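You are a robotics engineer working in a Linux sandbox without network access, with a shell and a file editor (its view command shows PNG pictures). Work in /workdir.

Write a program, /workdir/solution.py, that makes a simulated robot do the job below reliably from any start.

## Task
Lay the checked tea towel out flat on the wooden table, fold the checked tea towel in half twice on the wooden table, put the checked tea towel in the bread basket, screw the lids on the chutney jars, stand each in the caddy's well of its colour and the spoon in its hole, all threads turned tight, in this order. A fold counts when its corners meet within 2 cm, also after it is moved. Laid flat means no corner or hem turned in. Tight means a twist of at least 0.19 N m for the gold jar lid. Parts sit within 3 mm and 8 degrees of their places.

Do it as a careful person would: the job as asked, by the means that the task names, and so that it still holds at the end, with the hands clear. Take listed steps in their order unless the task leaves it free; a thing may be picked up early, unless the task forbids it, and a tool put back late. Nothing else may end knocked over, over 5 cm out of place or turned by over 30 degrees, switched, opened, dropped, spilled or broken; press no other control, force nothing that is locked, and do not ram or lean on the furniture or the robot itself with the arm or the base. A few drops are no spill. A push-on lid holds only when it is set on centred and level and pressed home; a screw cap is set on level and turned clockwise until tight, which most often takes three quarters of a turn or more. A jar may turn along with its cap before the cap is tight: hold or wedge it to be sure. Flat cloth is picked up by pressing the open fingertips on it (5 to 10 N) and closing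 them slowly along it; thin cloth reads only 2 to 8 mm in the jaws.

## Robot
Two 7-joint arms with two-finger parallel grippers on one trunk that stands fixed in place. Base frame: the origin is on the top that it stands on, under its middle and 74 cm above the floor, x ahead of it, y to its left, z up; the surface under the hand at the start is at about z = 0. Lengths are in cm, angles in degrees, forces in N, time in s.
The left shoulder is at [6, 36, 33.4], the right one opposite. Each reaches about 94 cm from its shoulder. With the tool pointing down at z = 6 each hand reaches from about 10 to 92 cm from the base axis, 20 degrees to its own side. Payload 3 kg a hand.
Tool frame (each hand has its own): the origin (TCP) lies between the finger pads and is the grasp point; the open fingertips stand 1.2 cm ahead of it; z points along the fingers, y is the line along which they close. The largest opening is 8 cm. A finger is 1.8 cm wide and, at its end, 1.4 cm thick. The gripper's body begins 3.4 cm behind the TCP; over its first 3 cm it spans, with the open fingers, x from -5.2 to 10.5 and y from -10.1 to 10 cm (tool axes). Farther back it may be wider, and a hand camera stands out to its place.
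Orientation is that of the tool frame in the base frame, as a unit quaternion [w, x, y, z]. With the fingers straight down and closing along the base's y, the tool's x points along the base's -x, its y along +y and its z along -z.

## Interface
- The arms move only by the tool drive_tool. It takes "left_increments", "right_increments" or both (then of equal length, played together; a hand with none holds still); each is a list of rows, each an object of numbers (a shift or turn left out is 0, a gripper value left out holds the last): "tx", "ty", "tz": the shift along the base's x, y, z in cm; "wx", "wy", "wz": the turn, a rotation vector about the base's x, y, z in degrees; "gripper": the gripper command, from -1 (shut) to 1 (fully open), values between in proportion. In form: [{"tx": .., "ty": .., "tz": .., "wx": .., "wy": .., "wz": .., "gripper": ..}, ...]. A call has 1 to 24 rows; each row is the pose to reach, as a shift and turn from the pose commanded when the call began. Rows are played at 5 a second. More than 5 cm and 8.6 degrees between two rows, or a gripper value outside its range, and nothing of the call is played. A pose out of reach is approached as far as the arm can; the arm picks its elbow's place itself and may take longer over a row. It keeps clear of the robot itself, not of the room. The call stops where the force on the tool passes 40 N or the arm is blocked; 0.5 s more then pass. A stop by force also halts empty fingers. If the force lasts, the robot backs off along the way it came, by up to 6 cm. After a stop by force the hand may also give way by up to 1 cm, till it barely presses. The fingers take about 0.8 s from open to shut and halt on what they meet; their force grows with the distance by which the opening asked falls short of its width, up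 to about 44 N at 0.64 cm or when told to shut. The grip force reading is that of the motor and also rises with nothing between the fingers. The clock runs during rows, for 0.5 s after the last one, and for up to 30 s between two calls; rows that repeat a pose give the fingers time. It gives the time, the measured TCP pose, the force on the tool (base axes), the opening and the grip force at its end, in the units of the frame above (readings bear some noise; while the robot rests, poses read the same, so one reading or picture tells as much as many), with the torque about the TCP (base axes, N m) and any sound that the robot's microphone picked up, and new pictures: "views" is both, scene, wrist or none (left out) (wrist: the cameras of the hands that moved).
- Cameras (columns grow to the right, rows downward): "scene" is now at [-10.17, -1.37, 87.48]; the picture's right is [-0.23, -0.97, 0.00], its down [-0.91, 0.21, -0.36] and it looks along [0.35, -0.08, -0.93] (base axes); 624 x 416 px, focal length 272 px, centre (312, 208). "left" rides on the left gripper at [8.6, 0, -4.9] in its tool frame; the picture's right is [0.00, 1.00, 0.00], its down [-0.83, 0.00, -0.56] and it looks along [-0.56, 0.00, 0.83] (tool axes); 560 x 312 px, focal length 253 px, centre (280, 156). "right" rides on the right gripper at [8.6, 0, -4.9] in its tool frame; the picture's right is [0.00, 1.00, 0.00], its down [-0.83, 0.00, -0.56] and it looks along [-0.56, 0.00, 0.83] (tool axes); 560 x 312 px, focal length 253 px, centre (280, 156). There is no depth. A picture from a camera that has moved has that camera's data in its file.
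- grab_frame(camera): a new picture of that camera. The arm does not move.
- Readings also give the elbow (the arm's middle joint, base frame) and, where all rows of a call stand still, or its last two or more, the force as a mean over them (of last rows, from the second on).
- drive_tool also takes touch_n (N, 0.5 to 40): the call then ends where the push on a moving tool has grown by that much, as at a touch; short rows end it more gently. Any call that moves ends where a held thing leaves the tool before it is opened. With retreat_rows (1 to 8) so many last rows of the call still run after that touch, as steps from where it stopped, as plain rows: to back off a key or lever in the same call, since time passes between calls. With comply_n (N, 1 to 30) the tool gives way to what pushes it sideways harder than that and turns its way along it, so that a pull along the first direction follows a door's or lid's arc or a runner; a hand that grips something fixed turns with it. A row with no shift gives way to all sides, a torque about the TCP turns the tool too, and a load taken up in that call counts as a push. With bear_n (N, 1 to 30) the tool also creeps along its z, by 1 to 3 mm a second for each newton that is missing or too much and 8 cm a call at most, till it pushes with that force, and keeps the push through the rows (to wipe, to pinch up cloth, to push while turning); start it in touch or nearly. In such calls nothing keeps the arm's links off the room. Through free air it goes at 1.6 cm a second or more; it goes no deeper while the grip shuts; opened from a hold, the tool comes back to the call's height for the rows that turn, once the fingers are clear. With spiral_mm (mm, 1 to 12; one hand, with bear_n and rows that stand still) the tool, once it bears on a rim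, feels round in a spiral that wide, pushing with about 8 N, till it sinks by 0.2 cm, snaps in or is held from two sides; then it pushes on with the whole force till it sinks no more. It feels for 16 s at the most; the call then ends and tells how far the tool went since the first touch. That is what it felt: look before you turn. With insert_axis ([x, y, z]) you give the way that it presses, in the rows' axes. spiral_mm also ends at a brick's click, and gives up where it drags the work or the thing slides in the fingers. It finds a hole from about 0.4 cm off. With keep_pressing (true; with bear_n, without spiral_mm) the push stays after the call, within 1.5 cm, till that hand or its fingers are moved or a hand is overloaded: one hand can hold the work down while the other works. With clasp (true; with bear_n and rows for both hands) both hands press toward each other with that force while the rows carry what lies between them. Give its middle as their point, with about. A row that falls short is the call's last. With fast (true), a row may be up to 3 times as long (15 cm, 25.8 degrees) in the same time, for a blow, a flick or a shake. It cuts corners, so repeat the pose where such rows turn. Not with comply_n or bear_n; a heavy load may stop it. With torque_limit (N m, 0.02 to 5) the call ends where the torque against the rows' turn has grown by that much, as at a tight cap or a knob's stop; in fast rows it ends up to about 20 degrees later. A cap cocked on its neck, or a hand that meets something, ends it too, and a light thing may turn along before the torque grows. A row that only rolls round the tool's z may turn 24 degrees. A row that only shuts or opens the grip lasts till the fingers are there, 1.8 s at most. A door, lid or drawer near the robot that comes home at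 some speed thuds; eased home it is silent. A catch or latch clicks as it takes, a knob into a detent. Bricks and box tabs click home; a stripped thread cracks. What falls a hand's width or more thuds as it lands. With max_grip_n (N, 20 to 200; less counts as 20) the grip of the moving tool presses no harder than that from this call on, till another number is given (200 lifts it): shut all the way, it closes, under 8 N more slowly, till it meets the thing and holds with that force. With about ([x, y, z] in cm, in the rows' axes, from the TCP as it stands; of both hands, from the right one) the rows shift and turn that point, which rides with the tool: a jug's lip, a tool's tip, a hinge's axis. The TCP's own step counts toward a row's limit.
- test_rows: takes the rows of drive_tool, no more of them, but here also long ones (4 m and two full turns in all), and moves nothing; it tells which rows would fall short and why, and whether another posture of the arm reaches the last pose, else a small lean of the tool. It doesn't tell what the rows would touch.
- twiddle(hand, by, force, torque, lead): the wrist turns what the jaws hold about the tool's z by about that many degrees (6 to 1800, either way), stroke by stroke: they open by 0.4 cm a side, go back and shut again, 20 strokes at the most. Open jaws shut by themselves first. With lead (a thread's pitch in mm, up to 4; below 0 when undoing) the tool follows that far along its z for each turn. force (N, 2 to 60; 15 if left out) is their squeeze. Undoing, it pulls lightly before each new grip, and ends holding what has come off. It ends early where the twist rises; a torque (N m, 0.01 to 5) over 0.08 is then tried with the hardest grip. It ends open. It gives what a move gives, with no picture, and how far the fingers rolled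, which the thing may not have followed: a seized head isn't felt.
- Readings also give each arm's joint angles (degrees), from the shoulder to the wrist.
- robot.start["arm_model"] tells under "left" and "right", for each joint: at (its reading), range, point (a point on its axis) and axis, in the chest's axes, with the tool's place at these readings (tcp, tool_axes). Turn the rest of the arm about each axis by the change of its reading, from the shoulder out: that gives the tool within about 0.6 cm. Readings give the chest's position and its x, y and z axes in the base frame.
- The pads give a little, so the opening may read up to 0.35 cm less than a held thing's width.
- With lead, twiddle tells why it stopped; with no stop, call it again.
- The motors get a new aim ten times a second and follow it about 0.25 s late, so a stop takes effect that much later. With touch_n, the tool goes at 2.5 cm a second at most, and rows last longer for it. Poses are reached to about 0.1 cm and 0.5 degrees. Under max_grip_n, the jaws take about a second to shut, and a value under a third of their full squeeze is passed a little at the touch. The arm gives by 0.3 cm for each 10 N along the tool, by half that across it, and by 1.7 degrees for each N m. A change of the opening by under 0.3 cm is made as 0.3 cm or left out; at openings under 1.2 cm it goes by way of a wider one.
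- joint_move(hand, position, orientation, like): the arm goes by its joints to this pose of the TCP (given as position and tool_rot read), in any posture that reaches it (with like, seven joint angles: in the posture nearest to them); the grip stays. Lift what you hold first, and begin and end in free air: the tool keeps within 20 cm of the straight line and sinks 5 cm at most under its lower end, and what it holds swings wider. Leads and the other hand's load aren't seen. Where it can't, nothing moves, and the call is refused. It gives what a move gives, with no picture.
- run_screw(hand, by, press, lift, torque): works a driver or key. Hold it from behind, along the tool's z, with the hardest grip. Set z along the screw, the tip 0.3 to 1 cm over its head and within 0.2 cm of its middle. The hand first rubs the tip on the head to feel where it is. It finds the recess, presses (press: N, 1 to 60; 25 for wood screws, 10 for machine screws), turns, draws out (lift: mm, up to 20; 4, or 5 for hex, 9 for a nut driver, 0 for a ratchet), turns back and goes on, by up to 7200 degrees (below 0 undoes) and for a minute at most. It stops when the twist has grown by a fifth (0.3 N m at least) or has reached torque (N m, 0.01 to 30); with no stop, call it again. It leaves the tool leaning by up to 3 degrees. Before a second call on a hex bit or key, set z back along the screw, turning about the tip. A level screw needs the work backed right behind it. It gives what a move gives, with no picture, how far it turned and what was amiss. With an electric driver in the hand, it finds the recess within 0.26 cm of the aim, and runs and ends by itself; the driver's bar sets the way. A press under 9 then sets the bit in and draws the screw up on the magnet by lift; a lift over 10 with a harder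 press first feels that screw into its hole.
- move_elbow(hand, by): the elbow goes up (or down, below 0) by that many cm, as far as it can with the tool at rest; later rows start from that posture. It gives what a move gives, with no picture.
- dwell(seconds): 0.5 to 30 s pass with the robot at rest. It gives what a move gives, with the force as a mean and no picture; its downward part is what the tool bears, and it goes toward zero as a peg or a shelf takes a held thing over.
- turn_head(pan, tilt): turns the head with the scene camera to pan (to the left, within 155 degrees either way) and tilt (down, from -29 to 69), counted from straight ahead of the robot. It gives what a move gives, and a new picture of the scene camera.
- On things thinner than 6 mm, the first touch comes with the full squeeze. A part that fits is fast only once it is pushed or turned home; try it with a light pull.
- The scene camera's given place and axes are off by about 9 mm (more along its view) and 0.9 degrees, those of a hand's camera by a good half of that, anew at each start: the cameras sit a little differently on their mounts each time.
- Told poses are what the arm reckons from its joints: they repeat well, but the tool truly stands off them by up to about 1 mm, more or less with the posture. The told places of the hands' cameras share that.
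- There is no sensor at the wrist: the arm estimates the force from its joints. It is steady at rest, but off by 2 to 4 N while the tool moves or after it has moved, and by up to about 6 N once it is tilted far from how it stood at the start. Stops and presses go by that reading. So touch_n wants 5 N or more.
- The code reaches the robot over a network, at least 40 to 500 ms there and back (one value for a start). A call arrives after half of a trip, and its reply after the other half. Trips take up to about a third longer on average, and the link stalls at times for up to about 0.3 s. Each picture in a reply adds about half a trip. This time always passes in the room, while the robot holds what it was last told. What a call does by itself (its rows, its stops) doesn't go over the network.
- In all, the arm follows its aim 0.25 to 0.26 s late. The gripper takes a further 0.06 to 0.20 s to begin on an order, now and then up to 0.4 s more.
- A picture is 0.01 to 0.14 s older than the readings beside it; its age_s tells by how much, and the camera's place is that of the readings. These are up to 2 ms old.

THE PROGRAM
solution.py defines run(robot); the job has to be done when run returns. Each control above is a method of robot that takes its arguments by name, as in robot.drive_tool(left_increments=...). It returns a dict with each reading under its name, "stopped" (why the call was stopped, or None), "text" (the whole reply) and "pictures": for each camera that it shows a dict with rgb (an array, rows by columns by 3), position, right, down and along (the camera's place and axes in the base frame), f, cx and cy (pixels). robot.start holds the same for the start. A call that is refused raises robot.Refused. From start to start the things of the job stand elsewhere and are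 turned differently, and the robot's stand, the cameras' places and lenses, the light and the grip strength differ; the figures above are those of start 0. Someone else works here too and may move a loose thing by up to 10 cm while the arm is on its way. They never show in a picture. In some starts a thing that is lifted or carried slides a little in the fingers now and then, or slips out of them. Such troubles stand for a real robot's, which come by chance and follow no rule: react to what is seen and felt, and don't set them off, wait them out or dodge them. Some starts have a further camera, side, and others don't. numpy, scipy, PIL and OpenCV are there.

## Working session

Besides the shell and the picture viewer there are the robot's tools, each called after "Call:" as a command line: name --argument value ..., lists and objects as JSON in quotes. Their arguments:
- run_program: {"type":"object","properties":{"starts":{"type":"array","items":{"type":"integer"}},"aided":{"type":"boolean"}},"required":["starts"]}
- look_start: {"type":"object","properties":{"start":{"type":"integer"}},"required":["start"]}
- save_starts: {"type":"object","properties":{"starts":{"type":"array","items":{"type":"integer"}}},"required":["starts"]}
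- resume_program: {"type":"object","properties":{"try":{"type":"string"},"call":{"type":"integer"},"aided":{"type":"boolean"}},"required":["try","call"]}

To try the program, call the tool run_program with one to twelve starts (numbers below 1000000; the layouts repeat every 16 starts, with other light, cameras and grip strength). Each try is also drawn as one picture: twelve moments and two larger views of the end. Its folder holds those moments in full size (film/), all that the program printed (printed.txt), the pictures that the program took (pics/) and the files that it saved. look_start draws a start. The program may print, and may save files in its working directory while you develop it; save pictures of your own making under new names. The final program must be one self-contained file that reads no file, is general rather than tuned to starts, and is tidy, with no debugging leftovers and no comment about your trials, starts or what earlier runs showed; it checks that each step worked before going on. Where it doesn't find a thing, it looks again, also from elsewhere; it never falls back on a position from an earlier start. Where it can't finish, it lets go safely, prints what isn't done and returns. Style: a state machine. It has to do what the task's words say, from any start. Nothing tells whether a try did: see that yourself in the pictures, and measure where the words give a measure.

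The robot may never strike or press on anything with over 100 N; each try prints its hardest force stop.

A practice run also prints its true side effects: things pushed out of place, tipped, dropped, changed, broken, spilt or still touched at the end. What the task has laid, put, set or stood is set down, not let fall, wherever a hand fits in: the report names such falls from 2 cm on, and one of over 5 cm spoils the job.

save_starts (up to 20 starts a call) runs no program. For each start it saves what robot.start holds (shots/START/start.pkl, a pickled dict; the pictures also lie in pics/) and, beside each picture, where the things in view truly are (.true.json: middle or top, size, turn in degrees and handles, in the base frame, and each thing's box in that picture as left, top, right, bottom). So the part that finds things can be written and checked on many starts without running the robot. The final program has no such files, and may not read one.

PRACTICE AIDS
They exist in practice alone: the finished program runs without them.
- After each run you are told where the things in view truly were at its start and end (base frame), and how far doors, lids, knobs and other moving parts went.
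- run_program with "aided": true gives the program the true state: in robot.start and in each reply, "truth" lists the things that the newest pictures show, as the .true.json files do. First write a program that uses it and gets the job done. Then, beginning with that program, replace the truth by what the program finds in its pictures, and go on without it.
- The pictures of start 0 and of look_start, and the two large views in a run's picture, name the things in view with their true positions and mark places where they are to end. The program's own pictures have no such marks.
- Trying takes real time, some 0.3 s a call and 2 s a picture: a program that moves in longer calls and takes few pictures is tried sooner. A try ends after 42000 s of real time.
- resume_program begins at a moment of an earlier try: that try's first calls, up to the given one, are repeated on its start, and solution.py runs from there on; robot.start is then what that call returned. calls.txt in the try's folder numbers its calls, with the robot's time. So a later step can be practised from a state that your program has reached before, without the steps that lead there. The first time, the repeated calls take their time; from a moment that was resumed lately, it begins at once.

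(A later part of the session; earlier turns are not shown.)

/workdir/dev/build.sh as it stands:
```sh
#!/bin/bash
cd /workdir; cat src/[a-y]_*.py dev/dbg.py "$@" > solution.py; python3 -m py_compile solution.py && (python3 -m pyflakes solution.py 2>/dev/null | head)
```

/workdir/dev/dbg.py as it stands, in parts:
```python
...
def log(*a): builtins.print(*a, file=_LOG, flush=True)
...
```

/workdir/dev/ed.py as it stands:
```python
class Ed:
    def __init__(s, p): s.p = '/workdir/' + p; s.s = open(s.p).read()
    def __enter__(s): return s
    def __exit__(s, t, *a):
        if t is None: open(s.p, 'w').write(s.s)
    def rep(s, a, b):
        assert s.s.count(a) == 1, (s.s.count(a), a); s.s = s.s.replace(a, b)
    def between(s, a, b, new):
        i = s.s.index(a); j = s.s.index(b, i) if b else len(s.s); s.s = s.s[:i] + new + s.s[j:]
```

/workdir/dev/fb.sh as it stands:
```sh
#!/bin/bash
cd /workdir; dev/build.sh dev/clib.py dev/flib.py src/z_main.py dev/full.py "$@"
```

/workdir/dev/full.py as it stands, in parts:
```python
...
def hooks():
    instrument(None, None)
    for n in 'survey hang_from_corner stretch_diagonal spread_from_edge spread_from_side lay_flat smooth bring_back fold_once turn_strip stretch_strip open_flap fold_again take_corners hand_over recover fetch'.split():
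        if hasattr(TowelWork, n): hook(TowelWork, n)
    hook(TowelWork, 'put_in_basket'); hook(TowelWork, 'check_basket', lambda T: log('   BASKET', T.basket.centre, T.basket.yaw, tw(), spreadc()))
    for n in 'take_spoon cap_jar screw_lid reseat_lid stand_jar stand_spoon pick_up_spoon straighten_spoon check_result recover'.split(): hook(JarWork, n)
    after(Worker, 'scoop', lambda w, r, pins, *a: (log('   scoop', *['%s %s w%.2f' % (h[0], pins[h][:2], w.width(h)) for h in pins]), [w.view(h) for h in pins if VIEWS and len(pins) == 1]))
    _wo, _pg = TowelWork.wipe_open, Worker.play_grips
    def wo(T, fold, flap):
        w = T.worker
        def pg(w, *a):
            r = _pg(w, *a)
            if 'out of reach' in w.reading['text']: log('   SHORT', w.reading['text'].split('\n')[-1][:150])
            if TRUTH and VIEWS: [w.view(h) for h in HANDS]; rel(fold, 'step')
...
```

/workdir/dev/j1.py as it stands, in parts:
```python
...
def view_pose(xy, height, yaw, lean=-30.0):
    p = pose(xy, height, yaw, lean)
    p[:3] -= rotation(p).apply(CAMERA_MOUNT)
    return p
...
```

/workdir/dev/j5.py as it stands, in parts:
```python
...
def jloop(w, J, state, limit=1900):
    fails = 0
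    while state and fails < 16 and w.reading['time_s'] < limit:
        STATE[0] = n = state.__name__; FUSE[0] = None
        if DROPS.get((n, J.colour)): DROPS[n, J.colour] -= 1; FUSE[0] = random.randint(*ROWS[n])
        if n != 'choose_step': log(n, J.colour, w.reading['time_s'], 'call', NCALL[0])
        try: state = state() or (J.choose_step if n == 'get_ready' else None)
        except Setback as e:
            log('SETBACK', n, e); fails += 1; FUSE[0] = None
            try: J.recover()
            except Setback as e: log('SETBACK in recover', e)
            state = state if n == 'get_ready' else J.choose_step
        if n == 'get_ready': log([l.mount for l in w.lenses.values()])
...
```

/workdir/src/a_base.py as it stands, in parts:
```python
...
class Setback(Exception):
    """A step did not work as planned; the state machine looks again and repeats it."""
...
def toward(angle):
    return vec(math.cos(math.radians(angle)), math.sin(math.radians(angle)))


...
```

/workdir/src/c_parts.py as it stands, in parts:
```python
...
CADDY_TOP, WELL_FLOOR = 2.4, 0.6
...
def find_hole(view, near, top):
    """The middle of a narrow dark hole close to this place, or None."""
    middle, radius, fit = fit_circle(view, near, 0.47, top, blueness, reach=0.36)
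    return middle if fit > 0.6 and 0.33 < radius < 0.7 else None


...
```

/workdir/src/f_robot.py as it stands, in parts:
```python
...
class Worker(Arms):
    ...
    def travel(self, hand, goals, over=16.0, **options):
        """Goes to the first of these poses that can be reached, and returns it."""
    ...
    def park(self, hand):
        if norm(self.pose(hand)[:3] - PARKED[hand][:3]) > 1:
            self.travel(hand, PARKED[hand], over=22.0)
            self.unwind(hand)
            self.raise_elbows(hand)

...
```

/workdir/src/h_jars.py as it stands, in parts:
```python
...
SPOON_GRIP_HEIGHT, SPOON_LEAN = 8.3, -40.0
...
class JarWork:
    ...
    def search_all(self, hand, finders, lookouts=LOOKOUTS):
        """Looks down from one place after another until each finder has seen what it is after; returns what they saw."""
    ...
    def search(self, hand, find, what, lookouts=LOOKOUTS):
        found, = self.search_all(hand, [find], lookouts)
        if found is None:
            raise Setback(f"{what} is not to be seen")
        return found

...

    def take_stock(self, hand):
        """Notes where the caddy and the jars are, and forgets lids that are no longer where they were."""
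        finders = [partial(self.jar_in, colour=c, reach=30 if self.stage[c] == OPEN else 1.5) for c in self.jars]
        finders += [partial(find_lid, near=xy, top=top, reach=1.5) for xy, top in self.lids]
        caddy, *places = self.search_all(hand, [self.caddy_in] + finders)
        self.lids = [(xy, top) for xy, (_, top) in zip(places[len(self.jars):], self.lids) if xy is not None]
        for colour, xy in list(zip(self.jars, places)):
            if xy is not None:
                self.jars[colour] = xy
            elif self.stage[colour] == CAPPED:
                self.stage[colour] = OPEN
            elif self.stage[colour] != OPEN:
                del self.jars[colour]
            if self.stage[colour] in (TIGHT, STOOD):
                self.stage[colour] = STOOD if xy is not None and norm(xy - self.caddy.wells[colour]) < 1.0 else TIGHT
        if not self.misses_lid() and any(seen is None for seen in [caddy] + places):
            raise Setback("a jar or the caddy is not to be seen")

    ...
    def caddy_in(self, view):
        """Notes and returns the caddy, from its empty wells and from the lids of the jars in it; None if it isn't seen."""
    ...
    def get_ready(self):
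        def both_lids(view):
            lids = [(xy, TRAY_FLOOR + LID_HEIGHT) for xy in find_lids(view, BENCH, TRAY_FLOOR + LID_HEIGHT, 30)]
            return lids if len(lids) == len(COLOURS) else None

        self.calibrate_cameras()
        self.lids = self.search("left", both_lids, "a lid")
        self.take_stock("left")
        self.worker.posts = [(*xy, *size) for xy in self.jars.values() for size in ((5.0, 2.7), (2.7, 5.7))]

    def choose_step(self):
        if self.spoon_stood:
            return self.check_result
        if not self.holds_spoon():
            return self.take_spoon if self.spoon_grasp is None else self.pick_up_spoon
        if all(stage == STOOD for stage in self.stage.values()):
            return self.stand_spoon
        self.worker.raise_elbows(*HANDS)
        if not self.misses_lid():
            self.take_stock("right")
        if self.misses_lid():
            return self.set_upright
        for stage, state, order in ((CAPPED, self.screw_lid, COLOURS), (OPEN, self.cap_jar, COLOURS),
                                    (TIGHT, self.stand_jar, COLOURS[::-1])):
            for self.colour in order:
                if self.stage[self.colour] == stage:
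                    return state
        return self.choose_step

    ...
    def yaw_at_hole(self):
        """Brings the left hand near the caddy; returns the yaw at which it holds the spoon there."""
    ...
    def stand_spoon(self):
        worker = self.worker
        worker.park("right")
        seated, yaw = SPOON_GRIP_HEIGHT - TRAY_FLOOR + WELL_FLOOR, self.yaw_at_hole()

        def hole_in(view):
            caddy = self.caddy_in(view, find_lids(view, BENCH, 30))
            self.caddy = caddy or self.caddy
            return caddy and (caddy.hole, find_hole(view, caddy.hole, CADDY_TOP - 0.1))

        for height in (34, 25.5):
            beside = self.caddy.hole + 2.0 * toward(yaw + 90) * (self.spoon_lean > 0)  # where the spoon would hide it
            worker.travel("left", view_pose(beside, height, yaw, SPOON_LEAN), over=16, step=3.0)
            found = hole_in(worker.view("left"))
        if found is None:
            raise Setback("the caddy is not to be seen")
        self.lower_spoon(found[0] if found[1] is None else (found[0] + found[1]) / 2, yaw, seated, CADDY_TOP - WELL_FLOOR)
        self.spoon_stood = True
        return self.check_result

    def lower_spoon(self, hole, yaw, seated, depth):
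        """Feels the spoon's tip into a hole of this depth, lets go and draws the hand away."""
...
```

```bash
cd /workdir && sed -n 262,280p src/h_jars.py; sed -n 1,330p src/g_towel.py
```

```text
        try:
            tip, bowl = self.search("left", find_fallen_spoon, "the spoon", [(vec(55, 32), 36), (vec(40, 22), 34)] + LOOKOUTS)
        except Setback:
            return self.check_result if set(self.stage.values()) == {STOOD} else self.take_spoon
        middle, across = (tip + bowl)[:2] / 2, left_of(unit(bowl - tip))
        ends = measure_spoon([worker.look_down("left", middle + side * across, 24, over=12) for side in (-4.5, 4.5)])
        if ends is None:
            raise Setback("the spoon is no longer where it was")
        above = worker.travel("left", [shifted(p, z=1.5) for p in self.spoon_grasps(*ends)], over=12, opening=2.4, step=3.0)
        worker.feel_down("left", above[2] - 2.6, step=0.25)
        worker.move(left=shifted(worker.pose("left"), z=0.12))
        grasp = self.close_on_spoon()
        worker.move(left=shifted(grasp, z=7), step=1.5)
        if grasp[4] > SPOON_LEAN:
            yaw = nearest_turn(grasp[3] - heading(bowl - tip) - 120, -45)
            worker.travel("left", pose((50, 30), grasp[2] + 1.5, yaw, grasp[4]), over=grasp[2] + 7, step=3.0)
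            worker.feel_down("left", FINGERTIP, step=0.3)
            self.let_go_of_spoon()
            return self.pick_up_spoon


# ---------------------------------------------------------------- the towel

CLEAR_AREA = vec(57.0, 29.2)  # the middle of the free part of the table that both hands reach
ROOM = vec(38.0, 5.0), vec(76.7, 53.0)  # the least and greatest x and y that the spread towel is slid to
HANG_HEIGHT = 53.0
EDGE_INSET, EDGE_OPENING = 3.9, 4.5  # how far inside an edge the inner finger is set, and the jaws' opening
CRUMPLED, FLAT, HALVED, QUARTERED, IN_BASKET = range(5)
SIZE = {FLAT: (WIDTH, LENGTH), HALVED: (WIDTH / 2 + 0.5, LENGTH + 0.3), QUARTERED: (WIDTH / 2 + 0.6, LENGTH / 2 + 0.6)}
TOLERANCE = {FLAT: 1.6, HALVED: 2.2, QUARTERED: 2.2}  # how far the outline may stray before a stage counts as lost
LAYERS = {CRUMPLED: 1, FLAT: 1, HALVED: 2, QUARTERED: 4}
TABLE_EDGE, OVERHANG = 50.4, 2.7  # the table's left edge, and how far cloth stands over it without drooping
PLACE = {FLAT: vec(59.5, 29.8), HALVED: vec(46.0, TABLE_EDGE + OVERHANG - 7.8), QUARTERED: vec(55.5, TABLE_EDGE + OVERHANG - 7.8)}
LEEWAY = {FLAT: (0.7, 0.9, 7.0), HALVED: (1.5, 0.4, 1.5), QUARTERED: (3.0, 0.7, 4.0)}  # in x, y and yaw
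FLAP = 4.3  # how much cloth a fold takes into the jaws
DRAWN_TO = 20.1  # how near the far edge comes to where the lifted one lay; nearer if the jaws took more
HOLD = 1.6  # how far from their ends corners are gripped by the faces
TURN_OVER = [(-0.9, 0.3, -95, -60), (-0.6, 0.65, -100, -35), (-0.1, 0.88, -110, -15), (0.4, 0.75, -110, -10),
             (0.75, 0.45, -110, 0), (0.93, 0.22, -100, 30), (1.0, 0.13, -100, 58)]  # ahead and up from the crease, lean, roll
SWEEP = [(4.9, 2.8, 1.05), (10.5, 8.3, 1.1), (20, 17.5, 1.2)]  # from the crease, from the open side, and up
GIVING, TAKING = pose((37, -14), 29, -60, 55), pose((38.15, -16.0), 27.2, -60, -60)
INTO_BASKET = [(23, 27, -58, -56, 0), (23, 24.5, -58, -56, 0), (18, 20, -58, -56, -10), (11.5, 13.5, -64, -48, -20),
               (5, 8, -75, -32, -22), (1.5, 5.3, -84, -20, -19), (0, 4.4, -87, -15, -17)]  # way still to go, z, yaw, lean, roll


def abreast(span, stations):
    """Paths for both hands side by side along y, from stations (x, y of the middle, z, tilt toward +x, lean).

    The lean tips the right hand, and with it its camera, over the towel and away from what stands beside it.
    """
    return {"left": [pose((x, y + span / 2), z, -90, 0, tilt) for x, y, z, tilt, _ in stations],
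            "right": [pose((x, y - span / 2), z, 90, -lean, -tilt) for x, y, z, tilt, lean in stations]}


def hanging_from(xy, z=HANG_HEIGHT):
    """The left hand's pose for holding the towel up over a place, leaning outward to keep the wrist low."""
    return pose(xy, z, heading(np.asarray(xy) - SHOULDER["left"]), 50 * z / HANG_HEIGHT)


def across_corner(corner, opening):
    """The grasp that closes across a corner's axis, with both fingers on the cloth."""
    return pose(corner.xy + (opening - 1.2) * toward(corner.inward), 0, corner.inward)


def along_edge(corner, side, offset=2.0):
    """The grasp that gathers an edge next to its corner; `side` is 1 for the corner's left edge, -1 for its right."""
    along, inward = corner.inward + 45 * side, corner.inward - 45 * side
    return pose(corner.xy + offset * toward(along) + (EDGE_INSET - EDGE_OPENING / 2) * toward(inward), 0, along)


def near_grasp(hand, corner):
    """The grasp at this hand's end of an edge that faces the robot."""
    return along_edge(corner, 1 if hand == "right" else -1)


class Fold:
    """Places the hands for the first fold. Distances count from `origin` along `way`, toward the edge that stays."""

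    HOLDS = {"left": (18.5, 0, 0.96), "right": (-17.5, -15, 1.0)}  # how far left of the middle, lean, a factor on heights

    def __init__(self, origin, way):
        self.origin, self.way = origin, way

    def point(self, along, left=0.0):
        return self.origin + np.multiply.outer(along, self.way) + np.multiply.outer(left, left_of(self.way))

    def pose(self, hand, along, z):
        side, lean, factor = self.HOLDS[hand]
        xy = self.point(along, side)
        return pose(xy, factor * z, nearest_turn(heading(-side * left_of(self.way)), mid_yaw(hand, xy)), lean)

    def paths(self, stations):
        return {hand: [self.pose(hand, *station) for station in stations] for hand in HANDS}


class TowelWork:
    """States for the towel. Each one returns the state that follows.

    The towel is hung from one corner to find the opposite one, stretched between these two to bring
    out a third, and spread from a long edge. Both hands fold it, and the right one trails it into the basket.
    """

    def __init__(self, worker):
        self.worker = worker
        self.stage = CRUMPLED
        self.towel = None
        self.box = None
        self.basket = None
        self.laid = self.smoothed = 0  # how often it was laid down since it hung, and smoothed since it was laid down
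        overview = Towel(View(worker.reading["pictures"]["scene"], Lens()), vec(37, -20), 55, last_row=np.inf)
        self.place = overview.centre if overview.found else CLEAR_AREA  # where the towel was last seen

    def undone(self):
        return ["laying the towel flat", "folding the towel once", "folding the towel again",
                "putting the towel in the basket"][self.stage:]

    # ---- looking

    def look(self, hand, xy, height, reach=32.0):
        """The towel as seen from above a place."""
        yaws = [0.0] if norm(xy - CLEAR_AREA) < 1 else heading(xy - SHOULDER[hand]) + vec(0, -40, 40)
        self.worker.travel(hand, [view_pose(xy - height * math.tan(math.radians(27.5 + lean)) * toward(yaw), height, yaw, lean)
                                  for lean in (-18.5, -5, 10) for yaw in yaws], over=14.0)
        return Towel(self.worker.view(hand), xy, reach)

    def look_over(self, xy):
        """The towel as seen over a place by the hand on that side, with the other one out of the way."""
        if xy[1] < -34:
            self.worker.park("left")
            return Towel(self.worker.look_down("right", xy, 42, -26.0, over=22.0), xy)
        self.worker.park("right")
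        if xy[1] > 36 and self.stage > FLAT:
            return Towel(self.worker.look_down("left", vec(min(xy[0], 64), xy[1]), 36, -26.0, yaws=(90, 70)), xy)
        return self.look("left", CLEAR_AREA if norm(xy - CLEAR_AREA) < 12 else xy, 47 if xy[1] > 0 else 38)

    def find_towel(self):
        """Looks from one place after another till a picture shows all of the towel."""
        places = [self.place, CLEAR_AREA, vec(35, 0), vec(28, -22), vec(35, -55), vec(30, 30)]
        for _ in range(9):
            xy = places.pop(0)
            with contextlib.suppress(OutOfReach):
                towel = self.look_over(xy)
                if towel.found and towel.area > 60:
                    self.towel, self.place = towel, towel.centre
                    if towel.whole or norm(towel.centre - xy) < 3:
                        return towel
                    places.insert(0, towel.centre)
            places.append(xy)
        raise Setback("the towel is not to be seen")

    def look_at_basket(self):
        """Looks down from one place after another till the basket is seen from above; returns that view."""
        places = [vec(25, -55), vec(30, -75), vec(30, -30), vec(50, -70)]
        places = places if self.basket is None else [self.basket.centre] + places
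        while places:
            xy = places.pop(0)
            with contextlib.suppress(OutOfReach):
                view = self.worker.look_down("right", xy, 42, -26.0, over=22.0)
                self.basket = find_basket(view, xy, 22)
                if self.basket is not None:
                    return view
        raise Setback("the basket is not to be seen")

    def look_close(self, hand):
        """The towel as the hand sees it from over its grasp; it has to lie where it was seen before."""
        here = self.worker.pose(hand)[:2]
        towel = Towel(self.worker.view(hand), here, 16.0)
        if towel.found:
            expected = self.towel.rim[towel.grid.at(towel.in_sight, self.towel.rim) > 0.9]
            gaps = np.linalg.norm(expected[::3, None] - towel.outline[::3], axis=2).min(axis=1)
            if len(gaps) and np.percentile(gaps, 60) < 1.2:
                return towel
        raise Setback("the towel is no longer where it was")

    def confirm(self, hand, corner):
        """The same corner as the hand's camera sees it from close by."""
        return next((seen for seen in self.look_close(hand).corners() if norm(seen.xy - corner.xy) < 2.0), corner)

    def misfit(self, stage):
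        """How far the towel's outline is from the rectangle that it makes at this stage."""
        self.box, stray = self.towel.rectangle()
        size = vec(self.box.depth, self.box.breadth)
        return max(stray, *np.abs((size if stage == FLAT else np.sort(size)) - SIZE[stage]))

    def way_back(self):
        """The shift in x and y and the turn that bring the towel to the place for its next step."""
        x, y = PLACE[self.stage] - self.box.centre
        return vec(min(x, ROOM[1][0] - self.box.corners()[:, 0].max()), y, -self.box.yaw)

    def near_edge(self):
        """The corners of a long edge that faces the robot, one for each hand, or None."""
        corners = self.towel.corners(0.55)
        pairs = list(itertools.permutations(corners, 2))
        pairs += [(corner, self.towel.edge_end(corner, side))[::side] for corner in corners for side in (1, -1)]
        for right, left in filter(all, pairs):
            along = heading(left.xy - right.xy)
            turns = (nearest_turn(right.inward - along + 45, 0), nearest_turn(left.inward - along + 135, 0))
            if LENGTH - 3.5 < norm(left.xy - right.xy) < LENGTH + 1 and abs(along - 90) < 30 and max(map(abs, turns)) < 33:
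                return {"left": left, "right": right}
        return None

    def free_corner(self, hand):
        """A corner of the towel, or else one of its tips, that this hand can pinch; or None.

        Hung from a corner whose long edge is its right one, the towel later shows a long edge uppermost.
        """
        towel = self.towel
        tips = [towel.tip(toward(heading(vec(55, 10) - towel.centre) + turn)) for turn in (0, 60, -60, 120, -120, 180)]
        return next((corner for corner in sorted(towel.corners(0.6), key=towel.long_side) + tips
                     if norm(corner.xy - SHOULDER[hand]) > 42 and self.placed(hand, across_corner(corner, 5.0)) is not None), None)

    # ---- handling

    def placed(self, hand, grasp):
        """The grasp within the wrist's range, leant and turned as little as keeps the hand clear; or None."""
        middle = mid_yaw(hand, grasp)
        yaws = np.clip(nearest_turn(grasp[3], middle) + vec(0, 15, -15, 30, -30), middle - YAW_RANGE, middle + YAW_RANGE)
        options = [pose(grasp, 1.3, yaw, lean) for yaw in yaws for lean in (0, -8, -15, -25)]
        return next((p for p in options if self.worker.is_free(p) and 33 < norm(p[:2] - SHOULDER[hand]) < 78), None)

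    def hover(self, grasps, opening):
        """Brings the hands over their grasps; returns these as the hands can take them."""
        grasps = {hand: self.placed(hand, p) for hand, p in grasps.items()}
        if any(p is None for p in grasps.values()):
            raise Setback("there is no room for the hand at the towel")
        for hand in sorted(grasps):
            self.worker.travel(hand, at_height(grasps[hand], 13), over=13, opening=opening)
        return grasps

    def pinch_corner(self, hand, corner):
        """Pinches a corner across its axis, a little wider and farther in after each miss."""
        for opening in (5.0, 5.5, 6.0):
            grasp = self.hover({hand: across_corner(corner, opening)}, opening)[hand]
            corner = self.confirm(hand, corner)
            if self.worker.pinch({hand: pose(across_corner(corner, opening), *grasp[2:])}, opening):
                return
        raise Setback("the towel's corner could not be pinched")

    def pinch_edges(self, corners, grasp_at):
        """Pinches next to these corners, given for each hand. A hand that misses tries again, wider."""
        grasps = self.hover({hand: grasp_at(hand, corner) for hand, corner in corners.items()}, EDGE_OPENING)
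        grasps = {hand: pose(grasp_at(hand, self.confirm(hand, corners[hand])), *p[2:]) for hand, p in grasps.items()}
        for extra in (0.0, 0.5, 1.0):
            if self.worker.pinch(grasps, EDGE_OPENING + extra):
                return
            grasps = {hand: p for hand, p in grasps.items() if not self.worker.has_cloth(hand)}
        raise Setback("the towel could not be pinched")

    def span(self):
        return norm(self.worker.pose("left")[:2] - self.worker.pose("right")[:2])

    def tauten(self, longest):
        """Draws the left hand away from the right till the cloth pulls; returns how far apart they end."""
        worker = self.worker
        left, right = worker.pose("left"), worker.pose("right")
        if not worker.move(left=pose((left[0], right[1] + longest), *left[2:]), step=0.4, opening=0, touch_n=6):
            worker.move(left=shifted(worker.pose("left"), (0, -1.0)), opening=0)
        worker.check_cloth(*HANDS)
        return self.span()

    def slide(self, xy, shift, turn, yaw):
        """Presses the left hand's open fingertips on the towel here, draws it along and turns it."""
        worker = self.worker
        yaws = nearest_turn(yaw, mid_yaw("left", xy) - turn / 2, 180) + vec(0, 30, -30, 60, -60, 90, -90)
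        presses = [pose(xy, 0, yaw, 15 * math.cos(math.radians(yaw)) * (xy[0] > 60)) for yaw in yaws]
        presses = [at_height(p, contact_height(p, LAYERS[self.stage]) - 0.3) for p in presses]
        press = next((p for p in presses if all(worker.is_free(shifted(p, k * shift, 0, k * turn), 8.0) for k in (0, 0.5, 1))), None)
        if press is None:
            raise Setback("there is no room for the hand at the towel")
        worker.travel("left", at_height(press, 3), over=12, opening=8.0)
        worker.move(left=press, step=0.3)
        shares = np.linspace(0, 1, 1 + min(MAX_ROWS - 2, int(1 + norm(shift) / 0.7 + abs(turn) / 2)))[1:]
        rows = [dict(zip(ROW_KEYS, vec(*(k * shift), 0, 0, 0, k * (2 - k) * turn))) for k in shares]
        worker.play({"left": rows + [dict(rows[-1], tz=z) for z in (0.3, 0.8)]})
        worker.lift("left", 10)
        self.place = self.place + shift

    def draw(self, shift, turn=0.0):
        """Slides and turns the towel: a spread one by its leading side, a strip nearer to the end that has farther to go."""
        box, offset = self.box, np.zeros(2)
        if self.stage <= FLAT:
            shares = np.abs([unit(shift) @ box.ahead, unit(shift) @ box.left])
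            room = (vec(box.depth, box.breadth) / 2 - np.maximum(3.0, 1.5 + 5.4 * shares[::-1])) / (shares + 1e-6)
            offset = room.min() * unit(shift)
        elif self.stage == HALVED:
            offset = np.clip(turn * shift[1] / 4, -4, 9) * box.ahead
        way = shift + norm(offset) * toward(heading(offset) + turn) - offset
        self.slide(box.centre + offset, way, turn, box.yaw + 90 if self.stage == HALVED else heading(shift))

    def grip_overhang(self, grasp):
        """Takes all layers that stand over the table's edge by their faces. Drawing back as it closes combs their tips out."""
        worker = self.worker
        grasp = pose((grasp[0], TABLE_EDGE + FINGERTIP + 0.25), 0.1, *grasp[3:])
        worker.move(left=[pose(grasp, 22, grasp[3]), shifted(grasp, (0, 8), 11), shifted(grasp, (0, 5))], opening=6.5)
        worker.move(left=grasp, step=1.0, touch_n=8)
        worker.shut_gently("left", vec(0, 0.5, 0.4))

    def take_edge(self, fold):
        """Scoops up the cloth next to both ends of the edge that is to be folded over."""
        worker, missing = self.worker, HANDS
        if not all(worker.is_free(fold.pose(hand, FLAP - 2.75, FINGERTIP)) for hand in HANDS):
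            raise Setback("there is no room for the hands at the towel")
        for hand, z in zip(HANDS, (13, 8)):
            worker.travel(hand, fold.pose(hand, FLAP - 2.75, z), over=z + 2, opening=5.5)
        self.look_close("left")
        for _ in range(3):
            worker.scoop({hand: fold.pose(hand, FLAP, 0) for hand in missing}, -fold.way, 5.5)
            missing = [hand for hand in missing if not worker.has_cloth(hand)]
            if not missing:
                return
        raise Setback("the towel's edge could not be taken")

    def far_edge(self, guess, way):
        """The middle of the edge that trails on the table, and the way toward it; each camera gives what is near it."""
        points = [np.empty((0, 2))]
        for hand in HANDS:
            towel = Towel(self.worker.view(hand), guess, LENGTH / 2 + 12, z=0.25, last_row=np.inf)
            if towel.found:
                points.append(towel.rim[np.abs((towel.rim - self.worker.pose(hand)[:2]) @ left_of(way)) < 19])
        return fit_end(np.concatenate(points), guess, way, LENGTH)

    def wipe_open(self, fold, flap):
        """Lets go of a folded-over edge. The trailing finger catches its turned-back hem, lifts it over and presses it.

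        A step gives that finger's place from where the cloth was pinned, its height over the cloth and the jaws' opening.
        """
        back_off = [(-0.9, 1.3, 2.0), (-1.5, 1.3, 4.0), (-2.0, 1.3, 6.0)] + [(-2.2, 1.3, 8.0)] * 4
        stroke = [(-2.2, 0.6), (-2.2, 0.25), (-1.4, 0.2), (-0.6, 0.2), (0.2, 0.2), (0.9, 0.25), (1.6, 0.4), (2.3, 0.7),
                  (3.0, 0.95), (3.7, 0.9), (4.2, 0.6)] + [(FLAP, up) for up in (0.25, 0.0, -0.2, -0.28, 1.0, 3.0)]

        def at(hand, along, up, width):
            roll = np.interp(along, (0.2, 3.0), (4, 13))
            p = fold.pose(hand, along + np.interp(along, (0, FLAP), (-flap, -FLAP)) + width / 2, 0)
            slope = math.sin(math.radians(roll))
            z = contact_height(p, 2) + up + (width / 2 + 1.4) * slope
            return tipped(shifted(p, -FINGERTIP * slope * fold.way, z), fold.way, roll)

        for steps in (back_off, [(along, up, np.clip(6.3 - along, 2.7, 8.0)) for along, up in stroke]):
            self.worker.play_grips({hand: [self.worker.pose(hand)] + [at(hand, *step) for step in steps] for hand in HANDS},
                                   [step[2] for step in steps])
        self.worker.move(**{hand: shifted(self.worker.pose(hand), -3 * fold.way, 8) for hand in HANDS})

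    def stroke_down(self, xy, stroke):
        """Strokes a corner flat with the left hand's shut fingers, and presses it at the stroke's end."""
        worker, press = self.worker, pose(xy, FINGERTIP + 2.4 * PLY, heading(stroke) - 90)
        worker.travel("left", shifted(press, -stroke, 4), over=press[2] + 6, opening=0)
        worker.move(left=[shifted(press, -stroke, 0.7), shifted(press, z=0.25)], step=1.0)
        worker.move(left=[shifted(press, z=-0.25), shifted(press, z=0.4)], step=0.3)
        worker.lift("left", 8)
```

```bash
cd /workdir && sed -n 330,600p src/g_towel.py; cat dev/dbg.py
```

```text
        worker.lift("left", 8)

    # ---- states

    def survey(self):
        """Looks at the towel and picks the step that brings it on from how it lies."""
        towel = self.find_towel()
        if self.stage == HALVED and self.misfit(HALVED) < 4 and WIDTH < self.box.depth < LENGTH - 0.4 and self.smoothed < 2:
            return self.stretch_strip
        if self.stage == CRUMPLED or self.misfit(self.stage) > TOLERANCE[self.stage]:
            self.stage = FLAT if self.misfit(FLAT) < 1.0 and towel.evenness(self.box) > 0.78 else CRUMPLED
        if self.stage == HALVED and self.box.breadth > self.box.depth:
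            return self.turn_strip
        if self.stage != CRUMPLED:
            if (np.abs(self.way_back()) > LEEWAY[self.stage]).any():
                return self.bring_back
            return {FLAT: self.fold_once, HALVED: self.fold_again, QUARTERED: self.take_corners}[self.stage]
        if self.laid and self.smoothed < 2 and self.misfit(FLAT) < 5.5:
            return self.smooth
        edge = self.near_edge()
        if edge and self.laid < 3 and all(self.placed(hand, near_grasp(hand, edge[hand])) is not None for hand in HANDS):
            return self.lay_flat
        return self.hang_from_corner

    def fetch(self):
        """Draws a towel that the left hand cannot reach toward the middle of the table."""
        worker = self.worker
        corner = self.free_corner("right")
        if corner is None:
            raise Setback("the towel lies out of reach")
        worker.park("left")
        self.pinch_corner("right", corner)
        held = worker.pose("right")
        worker.carry(right=[at_height(held, 14), pose((39, max(held[1], -30)), 16, 0), pose((41, 2), 4, 45)])
        worker.release(["right"])
        self.place = vec(38, -12)
        return self.survey

    def hang_from_corner(self):
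        """Lifts the towel by one corner and trails it down, so that the opposite corner comes to lie at its end."""
        worker, towel = self.worker, self.towel
        corner = self.free_corner("left")
        if corner is None:
            return self.fetch
        worker.park("right")
        self.pinch_corner("left", corner)
        start, held = vec(42, -14), worker.pose("left")
        over = np.clip(towel.centre, (34, -24), (49, 36))
        worker.carry(left=[at_height(held, 8), hanging_from((held[:2] + over) / 2, 26), hanging_from(over),
                           hanging_from((41, (over[1] + start[1]) / 2)), hanging_from(start)], step=4.0)
        self.place, self.laid = CLEAR_AREA, 0
        worker.carry(left=[hanging_from((43, -8), 41), pose((47, 16), 27, -70, 20), pose((54, 51), 14, -90)], step=3.0)
        return self.stretch_diagonal

    def stretch_diagonal(self):
        """Takes the towel's end with the right hand and lays it down from its diagonal, the side corners trailing."""
        worker = self.worker
        self.towel = self.look("right", vec(49, 18), 32)
        if not self.towel.found:
            raise Setback("the towel's end is not to be seen")
        self.pinch_corner("right", self.towel.tip(vec(0, -1)))
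        worker.carry(**abreast(32, [(48, 29, 18, 0, 0), (47, 24, 31, 0, 0)]))
        span = self.tauten(45)
        y = 8.0 + span / 2
        worker.carry(**abreast(span, [(56, y, 31, 25, 15), (71, y, 31, 55, 15)]), step=4.0)
        paths = abreast(span, [(71, y, 25, 55, 20), (65, y, 21, 40, 20), (55, y, 12, 15, 15), (45, y, 4.5, 0, 5)])
        paths["left"].append(pose((41, 47), 3, -90))
        paths["right"].append(pose((40, 7), 3, 90))
        worker.carry(**paths, step=2.5)
        worker.release(["left"])
        return self.spread_from_edge

    def spread_from_edge(self):
        """Takes the other end of the long edge that the right hand holds, and spreads the towel from that edge.

        That edge has to lie uppermost, or the other half of the towel would hang over it.
        """
        worker = self.worker
        self.towel = towel = self.look("left", CLEAR_AREA, 47)
        held = worker.pose("right")[:2]
        corners = [corner for corner in towel.corners() if corner.xy[0] > held[0] + 8] if towel.found else []
        corner = max(corners, key=lambda corner: norm(corner.xy - held), default=None)
        if corner is None or not 28 < norm(corner.xy - held) < 40 or towel.skew(corner) > 5:
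            worker.release(["right"])
            return self.survey
        self.pinch_edges({"left": corner}, lambda _, seen: shifted(along_edge(seen, -1, 1.3), yaw=180))

        def across(span, stations):
            return {"left": [pose((x, y + span / 2), z, 0, 0.3 * lean, -25) for x, y, z, lean in stations],
                    "right": [pose((x, y - span / 2), z, 90 + lean / 2, lean) for x, y, z, lean in stations]}

        worker.carry(left=[at_height(worker.pose("left"), 8)], right=[pose((44, 10), 10, 90)])
        worker.carry(**across(29, [(48, 25, 22, 0), (44, 25, 35, -20)]))
        worker.carry(**across(self.tauten(32) - 1, [(39, 27.5, 35, -40), (39, 27.5, 34, -40)]))
        worker.call("dwell", seconds=2.0)  # from rest, a brisk start leaves the hem behind, so that it is not turned under
        worker.carry(left=[pose((48.5, 43), 26, 0, -12, -25), pose((57, 44), 18, 0, 5, -25), pose((64, 45), 9.5, 5, 15, -15),
                           pose((68, 45), 3.5, 10, 15)],
                     right=[pose((48.5, 12), 26, 70, -40), pose((55, 14), 17, 85, -30, -6), pose((61.5, 17), 9, 100, -18, -13),
                            pose((65, 18), 3.5, 115, -7, -20)], step=4.5)
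        worker.release(HANDS)
        return self.survey

    def lay_flat(self):
        """Takes the clean near edge by both ends and lays the towel down toward the robot."""
        worker = self.worker
        self.pinch_edges(self.near_edge(), near_grasp)
        span, y = LENGTH - 4.2, CLEAR_AREA[1]
        worker.carry(**abreast(min(span, self.span()), [(47, y, 18, 0, 0), (52, y, 33, 15, 15)]), step=4.0)
        worker.carry(**abreast(span, [(73, y, 33, 55, 15)]), step=3.0)
        worker.call("dwell", seconds=2.0)  # a hem that swings forward as it lands is turned under
        worker.carry(**abreast(span, [(73, y, 30.5, 55, 15), (69, y, 28, 50, 15), (65, y, 24.7, 40, 15)]), step=1.2)
        worker.carry(**abreast(span, [(57, y, 17, 20, 10), (46, y, 5, 0, 0), (42, y, 1.75, 0, 0)]), step=2.5)
        worker.play({hand: [{"tx": -w / 2, "gripper": gripper_value(w)} for w in (0, 1.25, 2.5, 2.5)] for hand in HANDS})
        worker.release(HANDS, 2.5)
        self.laid, self.smoothed = self.laid + 1, 0
        return self.survey

    def smooth(self):
        """Draws out what is tucked under: slides the towel away from its near edge, and next time from its worst corner."""
        corners = self.box.corners()
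        worst = max(corners, key=lambda xy: np.linalg.norm(self.towel.outline - xy, axis=1).min())
        away = np.sign(self.box.centre - worst) if self.smoothed else self.box.ahead
        self.smoothed += 1
        self.draw(np.clip(4.3 * away, ROOM[0] - corners.min(axis=0), ROOM[1] - corners.max(axis=0)))
        return self.survey

    def bring_back(self):
        """Slides the towel to where the hands can work on it."""
        shift, turn = self.way_back()[:2], self.way_back()[2]
        if abs(turn) > LEEWAY[self.stage][2] and norm(shift) < 2.5:  # cloth follows a small turn only while it slides
            shift = shift + 3.5 * unit(CLEAR_AREA - (5, 0) - PLACE[self.stage])
        self.draw(shift, turn)
        return self.survey

    def fold_once(self):
        """Lifts the near edge, which draws the far one within reach, and lays it on that."""
        worker, half = self.worker, WIDTH / 2
        fold = Fold(self.box.point(-half, 0), self.box.ahead)
        self.take_edge(fold)
        self.stage = CRUMPLED
        worker.carry(**fold.paths([(FLAP, 8), (2.5, 11.1), (2.0, 18.5)]), step=2.5)
        worker.carry(**fold.paths([(DRAWN_TO - half, 14.5)]), step=2.0)
        edge, way = self.far_edge(fold.point(DRAWN_TO), fold.way)
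        flap = FLAP + float(np.clip(0.8 * (fold.point(DRAWN_TO) - edge) @ fold.way, -1.5, 1.5))
        fold, radius = Fold(edge, way), half - flap
        arc = [(along * radius - half, FINGERTIP + up * radius) for along, up in ((0.12, 1.14), (0.43, 0.94), (0.78, 0.48))]
        worker.carry(**fold.paths(arc + [(-flap - 0.9, 4.4), (-flap - 0.2, 3.1)]), step=2.0)
        self.wipe_open(fold, flap)
        self.stage, self.place, self.smoothed = HALVED, fold.point(-half / 2), 0
        worker.park("right")
        for side, turn, length in ((-1, 0, 2.5), (1, 35, 3.5)):
            self.stroke_down(fold.point(-1.0, side * (LENGTH / 2 - 1.0)), length * toward(heading(way) + turn))
        return self.survey

    def turn_strip(self):
        """Turns the halved towel till its open side nearly faces the table's edge."""
        press = self.box.point(1.0, 2.3)
        self.slide(press, vec(44, 43) - press, 80 - self.box.yaw, self.box.yaw - 20)
        return self.survey

    def stretch_strip(self):
        """Draws a ridge out of the halved towel."""
        self.smoothed += 1
        self.slide(self.box.point(self.box.depth / 2 - 4, 0), 3 * self.box.ahead, 0, self.box.yaw)
        return self.survey

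    def fold_again(self):
        """Takes the near pair of corners where it stands over the table's edge, and turns it over onto the far pair."""
        worker, box, radius = self.worker, self.box, LENGTH / 2 - HOLD
        self.grip_overhang(pose(box.point(-radius, 6.5), 0, 90, -100, -80))
        crease = worker.pose("left")[:2] + (radius + 0.4) * box.ahead - 0.3 * box.left
        self.stage = CRUMPLED
        worker.carry(left=[pose(crease + ahead * radius * box.ahead, up * radius, 90, lean, roll)
                           for ahead, up, lean, roll in TURN_OVER], step=2.0)
        self.let_go_outward()
        self.stage, self.place = QUARTERED, box.point(LENGTH / 4, 0)
        return self.open_flap

    def let_go_outward(self):
        """Opens the left hand upward at the table's edge, and draws the lower finger out."""
        worker, end = self.worker, self.worker.pose("left")
        widths = vec(0.8, 1.6, 2.4, 2.4)
        worker.play_grips({"left": [end] + [shifted(end, z=width / 2) for width in widths]}, widths)
        worker.move(left=[shifted(end, (-0.5, 4), 1.2), pose((end[0] - 6, end[1] + 7), 14, 90, -90), pose((52, 50), 28, 90)], step=3.0)

    def open_flap(self):
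        """The half that was turned over by one corner trails its other one; a finger sweeps that into place."""
        for _ in range(3):
            towel = self.find_towel()
            self.box, stray = towel.rectangle()
            box = self.box
            if abs(box.depth - LENGTH / 2) > 5 or abs(box.yaw) > 20:
                break
            if stray < 1.5 and towel.evenness(box) > 0.6:
                self.draw(vec(0, TABLE_EDGE - 1.0 - box.corners()[:, 1].max()))  # the fold is judged with all of it on the table
                break
            path = [pose(box.corners()[1] + ahead * box.ahead - right * box.left, FINGERTIP + up, box.yaw - 20)
                    for ahead, right, up in SWEEP]
            self.worker.travel("left", at_height(path[0], 8), over=12, opening=0)
            self.worker.move(left=path, step=1.0)
            self.worker.lift("left", 12)
        return self.survey

    def take_corners(self):
        """Lifts the folded towel by the faces of all four corners."""
        self.grip_overhang(pose(self.box.corners()[2] - (HOLD + 0.3, 0), 0, -52, 52, -80))
        self.stage, held, inward = CRUMPLED, self.worker.pose("left")[:2], toward(-142)
        self.worker.carry(left=[pose(held + way * inward, z, -52, 52, roll)
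                                for way, z, roll in ((0, 4, -60), (3, 11, -35), (8, 19, -12), (12, 27, 0))], step=2.5)
        return self.hand_over

    def hand_over(self):
        """The right hand grips the towel just below the corners."""
        worker, outward = self.worker, toward(GIVING[3])
        self.look_at_basket()
        worker.travel("right", shifted(TAKING, 12 * outward, 5), over=34, opening=7.0)
        worker.carry(left=GIVING)
        self.place = GIVING[:2]
        worker.move(right=TAKING, step=1.5)
        worker.shut_gently("right")
        worker.grip("left", 3.0)
        worker.move(left=shifted(GIVING, -12 * outward, 8))
        worker.park("left")
        return self.put_in_basket

    def put_in_basket(self):
        """Lays the towel down along the basket's diagonal and lets go just over its floor."""
        worker, basket = self.worker, self.basket
        end, back = basket.point(7.0, 3.7), toward(basket.yaw - 147)
        path = [pose(end + distance * back, z, basket.yaw + yaw, lean, roll) for distance, z, yaw, lean, roll in INTO_BASKET]
        worker.carry(right=path[0])
        worker.call("dwell", seconds=1.5)
        seen = find_basket(worker.view("right"), basket.centre, 14)
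        if seen is not None and norm(seen.centre - basket.centre) > 2.0:
            self.basket = seen
            return self.put_in_basket
        self.place = basket.centre
        worker.carry(right=path[1:-1], step=2.0)
        worker.move(right=path[-1], step=0.5, opening=0, touch_n=10)
        worker.release(["right"], 3.0, 8.0)
        self.stage = QUARTERED
        return self.check_basket

    def check_basket(self):
        towel = Towel(self.look_at_basket(), self.basket.centre, z=BASKET_FLOOR + 1.0)
        if towel.found:
            self.place = towel.centre
            local = (towel.outline - self.basket.centre) @ np.array([self.basket.ahead, self.basket.left]).T
            if (np.abs(local) < vec(BASKET_LENGTH, BASKET_WIDTH) / 2 + 1.0).all():
                self.stage = IN_BASKET
                return None
        raise Setback("the towel does not lie inside the basket")

    def recover(self):
        """Lays down what the hands still hold, and gets them clear."""
        worker = self.worker
        holding = [hand for hand in HANDS if worker.has_cloth(hand) and worker.pose(hand)[2] > 10]
        for hand in HANDS:
            if hand not in holding:
                worker.release([hand])
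                worker.park(hand)
        if holding:
            high = float(np.clip(max(worker.pose(hand)[2] for hand in holding), 12, 35))
            paths = abreast(float(np.clip(self.span(), 20, 28)), [(46, 27, high, 0, 0), (53, 27, 3.5, 0, 0)])
            worker.move(**{hand: paths[hand] for hand in holding}, step=3.0)
            self.place = CLEAR_AREA
            worker.release(holding)


# ---- dev only
import builtins, time, json, pickle
_LOG = open('log.txt', 'a')
def log(*a): builtins.print(*a, file=_LOG, flush=True)
np.set_printoptions(precision=2, suppress=True, linewidth=200)
TRUTH = {}
_T0 = time.time()
_call = Arms.call
def _traced(self, name, **kw):
    out = _call(self, name, **kw)
    if out.get('truth'): TRUTH['now'] = out['truth']; TRUTH.setdefault('all', []).append((out.get('time_s'), out['truth']))
    if out.get('stopped') and 'as was asked' not in out['stopped']: log('  STOP', out['time_s'], out['stopped'][:140])
    return out
Arms.call = _traced
def true(name):
    return [t for t in TRUTH.get('now', []) if name in t['name']]
def st(a, h, tag):
    L = a.reading; log(tag, 't', L['time_s'], a.pose(h), 'F', L[h + '_ft_force'], 'Tz', L[h + '_torque'][2], 'w', L[h + '_width'], 'g', L[h + '_gripper_force'], 'j', [round(x) for x in L[h + '_joint angles']])
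def variant():
    f = '/workdir/dev/variant.txt'; k = int(open(f).read()); open(f, 'w').write(str(k + 1)); log('variant', k); return k
NCALL = [0]
def _count(robot_call):
    def f(self, *a, **k):
        NCALL[0] += 1; return robot_call(self, *a, **k)
    return f
Arms.call = _count(Arms.call); Arms.reaches = _count(Arms.reaches)
CADDIES = [[22.1, 2.3], [23.9, 1.7], [20.5, 4.9], [20.5, 2.7], [23.6, 2.9], [19.7, 2.0], [20.6, 4.2], [18.1, 4.0], [23.3, 1.8], [20.8, 2.0], [24.1, 3.7], [23.4, 5.2], [22.7, 3.1], [21.2, 2.3], [21.1, 2.8], [20.0, 4.3]]
def layout():
    c = next(t['centre'][:2] for _, T in TRUTH['all'] for t in T if 'caddy' in t['name'])
    return int(np.linalg.norm(np.array(CADDIES) - c, axis=1).argmin())
_reaches = Arms.reaches; NFAIL = {}
def reaches(self, hand, path):
    t = self.robot.test_rows; box = []
    class R:
        def test_rows(_, **k): box.append(t(**k)); return box[0]
    rb, self.robot = self.robot, R()
    try: r = _reaches(self, hand, path)
    finally: self.robot = rb
    key = self.reading['time_s']; NFAIL[key] = NFAIL.get(key, 0) + (not r)
    if not r and NFAIL[key] < 3: log('    noreach', hand[0], self.pose(hand).round(), '->', np.atleast_2d(path)[-1].round(), [round(x) for x in self.reading[hand + '_joint angles']], box[0][hand + ' hand would fall short'][:130])
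    return r
Arms.reaches = reaches
```

```bash
cd /workdir && cat > /tmp/e1.py <<'EOF'
exec(open('/workdir/dev/ed.py').read())
with Ed('src/h_jars.py') as e:
    e.rep('''        self.lids = self.search("left", both_lids, "a lid")
        self.take_stock("left")
''', '''        self.lids = self.search("right", both_lids, "a lid")
        self.take_stock()
        self.worker.park("right")
''')
    e.rep('def take_stock(self, hand):', 'def take_stock(self):')
    e.rep('caddy, *places = self.search_all(hand, [self.caddy_in] + finders)', 'caddy, *places = self.search_all("right", [self.caddy_in] + finders)')
    e.rep('            self.take_stock("right")\n', '            self.take_stock()\n')
    e.rep('''        worker.park("right")
        self.take_stock("left")
''', '''        worker.park("left")
        self.take_stock()
        worker.park("right")
''')
    e.between('''        def hole_in(view):''', '''        self.spoon_stood = True
        return self.check_result''', '''        for height in (34, 25.5):
            beside = self.caddy.hole + 2.0 * toward(yaw + 90) * (self.spoon_lean > 0)  # where the spoon would hide it
            worker.travel("left", view_pose(beside, height, yaw, SPOON_LEAN), over=16, step=3.0)
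            view = worker.view("left")
            caddy = self.caddy_in(view)
        if caddy is None:
            raise Setback("the caddy is not to be seen")
        seen = find_hole(view, caddy.hole, CADDY_TOP - 0.1)
        self.lower_spoon(caddy.hole if seen is None else (caddy.hole + seen) / 2, yaw, seated, CADDY_TOP - WELL_FLOOR)
''')
    e.rep('''self.yaw_at_hole()

        for height in''', '''self.yaw_at_hole()
        for height in''')
with Ed('dev/j5.py') as e:
    e.rep("log('SETBACK', n, e); fails += 1;", "log('SETBACK', n, e); fails += 1 + 7 * (n == 'get_ready');")
with Ed('dev/full.py') as e:
    e.rep("'take_spoon cap_jar", "'get_ready set_upright take_spoon cap_jar")
EOF
python3 /tmp/e1.py && dev/build.sh dev/j5.py && ls runs 2>/dev/null | tail -3; ls | head -30
```

```text
192_start70
192_start72
192_start74
__pycache__
dev
old
pics
runs
shots
solution.py
src
start0
summ.py
```

Call:
run_program --starts '[65,71]' --aided true

```text
start 65: the program ran to its end; ended at 1903 s after 2130 calls; force stops 1, the hardest at 40 N; side effects: chutney spoon is still touched; picture: runs/193_start65/film.png
truly, at the start (base frame, cm): checked tea towel middle [22.6, -24.2, 1.8], its own corners [[19.6, -16.6, 0.1], [14.1, -22.2, 2.0], [29.0, -35.4, 0.3], [36.9, -20.6, 0.1]], 31% lying open; wooden table top [36.9, -26.2, 0.0], turned -90.0 degrees; wooden caddy middle [23.9, 1.7, 1.2], turned -74.0 degrees; cilantro chutney jar middle [30.9, 18.0, 3.0], turned -93.0 degrees; tomato chutney jar middle [23.2, 18.5, 3.0], turned -93.0 degrees; chutney spoon middle [19.1, 15.5, 6.3], turned -93.0 degrees; gold jar lid middle [15.4, 18.9, 1.1], turned -93.0 degrees; gold jar lid middle [7.6, 19.4, 1.1], turned -93.0 degrees; leaflet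 middle [63.5, -19.4, 13.3], turned -84.0 degrees; bread basket middle [16.4, -58.5, 2.0], turned -92.0 degrees
truly, at the end (base frame, cm): checked tea towel middle [22.6, -24.2, 1.8], its own corners [[19.6, -16.6, 0.1], [14.1, -22.2, 2.0], [29.0, -35.4, 0.3], [36.9, -20.6, 0.1]], 31% lying open; wooden table top [36.9, -26.2, 0.0], turned -90.0 degrees; wooden caddy middle [23.9, 1.7, 1.2], turned -74.0 degrees; cilantro chutney jar middle [30.9, 18.0, 3.0], turned -94.0 degrees; tomato chutney jar middle [23.2, 18.5, 3.0], turned -93.0 degrees; chutney spoon middle [55.0, 37.1, 8.6], turned 50.0 degrees; gold jar lid middle [41.9, 5.1, 0.7], turned 28.0 degrees; gold jar lid middle [7.6, 19.4, 1.1], turned -93.0 degrees; narrow dish middle [19.3, 18.8, 1.3], turned -93.0 degrees; leaflet middle [63.5, -19.4, 13.3], turned -84.0 degrees

start 71: the program ran to its end; ended at 1907 s after 1928 calls; force stops 3, the hardest at 40 N; side effects: chutney spoon is still touched; picture: runs/193_start71/film.png
truly, at the start (base frame, cm): checked tea towel middle [22.6, -24.2, 1.8], its own corners [[19.6, -16.6, 0.1], [14.1, -22.2, 2.0], [29.0, -35.4, 0.3], [36.9, -20.6, 0.1]], 31% lying open; wooden table top [36.9, -26.2, 0.0], turned -90.0 degrees; bread basket top [18.5, -58.3, 0.5], turned -86.0 degrees; wooden caddy middle [18.1, 4.0, 1.2], turned -104.0 degrees; cilantro chutney jar middle [30.9, 20.2, 3.0], turned -84.0 degrees; tomato chutney jar middle [23.2, 19.4, 3.0], turned -84.0 degrees; chutney spoon middle [19.6, 15.8, 6.3], turned -84.0 degrees; gold jar lid middle [15.4, 18.5, 1.1], turned -84.0 degrees; gold jar lid middle [7.7, 17.6, 1.1], turned -84.0 degrees; leaflet middle [64.2, -19.4, 13.3], turned -94.0 degrees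; bread basket middle [18.5, -58.3, 2.0], turned -86.0 degrees
truly, at the end (base frame, cm): checked tea towel middle [22.6, -24.2, 1.8], its own corners [[19.6, -16.6, 0.1], [14.1, -22.2, 2.0], [29.0, -35.4, 0.3], [36.9, -20.6, 0.1]], 31% lying open; wooden table top [36.9, -26.2, 0.0], turned -90.0 degrees; bread basket top [18.5, -58.3, 0.5], turned -86.0 degrees; wooden caddy middle [18.1, 4.0, 1.2], turned -104.0 degrees; cilantro chutney jar middle [30.9, 20.2, 3.0], turned -84.0 degrees; tomato chutney jar middle [23.1, 19.4, 3.0], turned -84.0 degrees; chutney spoon middle [55.1, 36.9, 8.7], turned 49.0 degrees; gold jar lid middle [42.0, 4.9, 0.7], turned -131.0 degrees; gold jar lid middle [7.6, 17.7, 1.1], turned -84.0 degrees; narrow dish middle [19.3, 18.9, 1.3], turned -84.0 degrees; leaflet middle [64.2, -19.4, 13.3], turned -94.0 degrees; leaflet middle [68.1, 21.0, -20.2], turned -90.0 degrees
```

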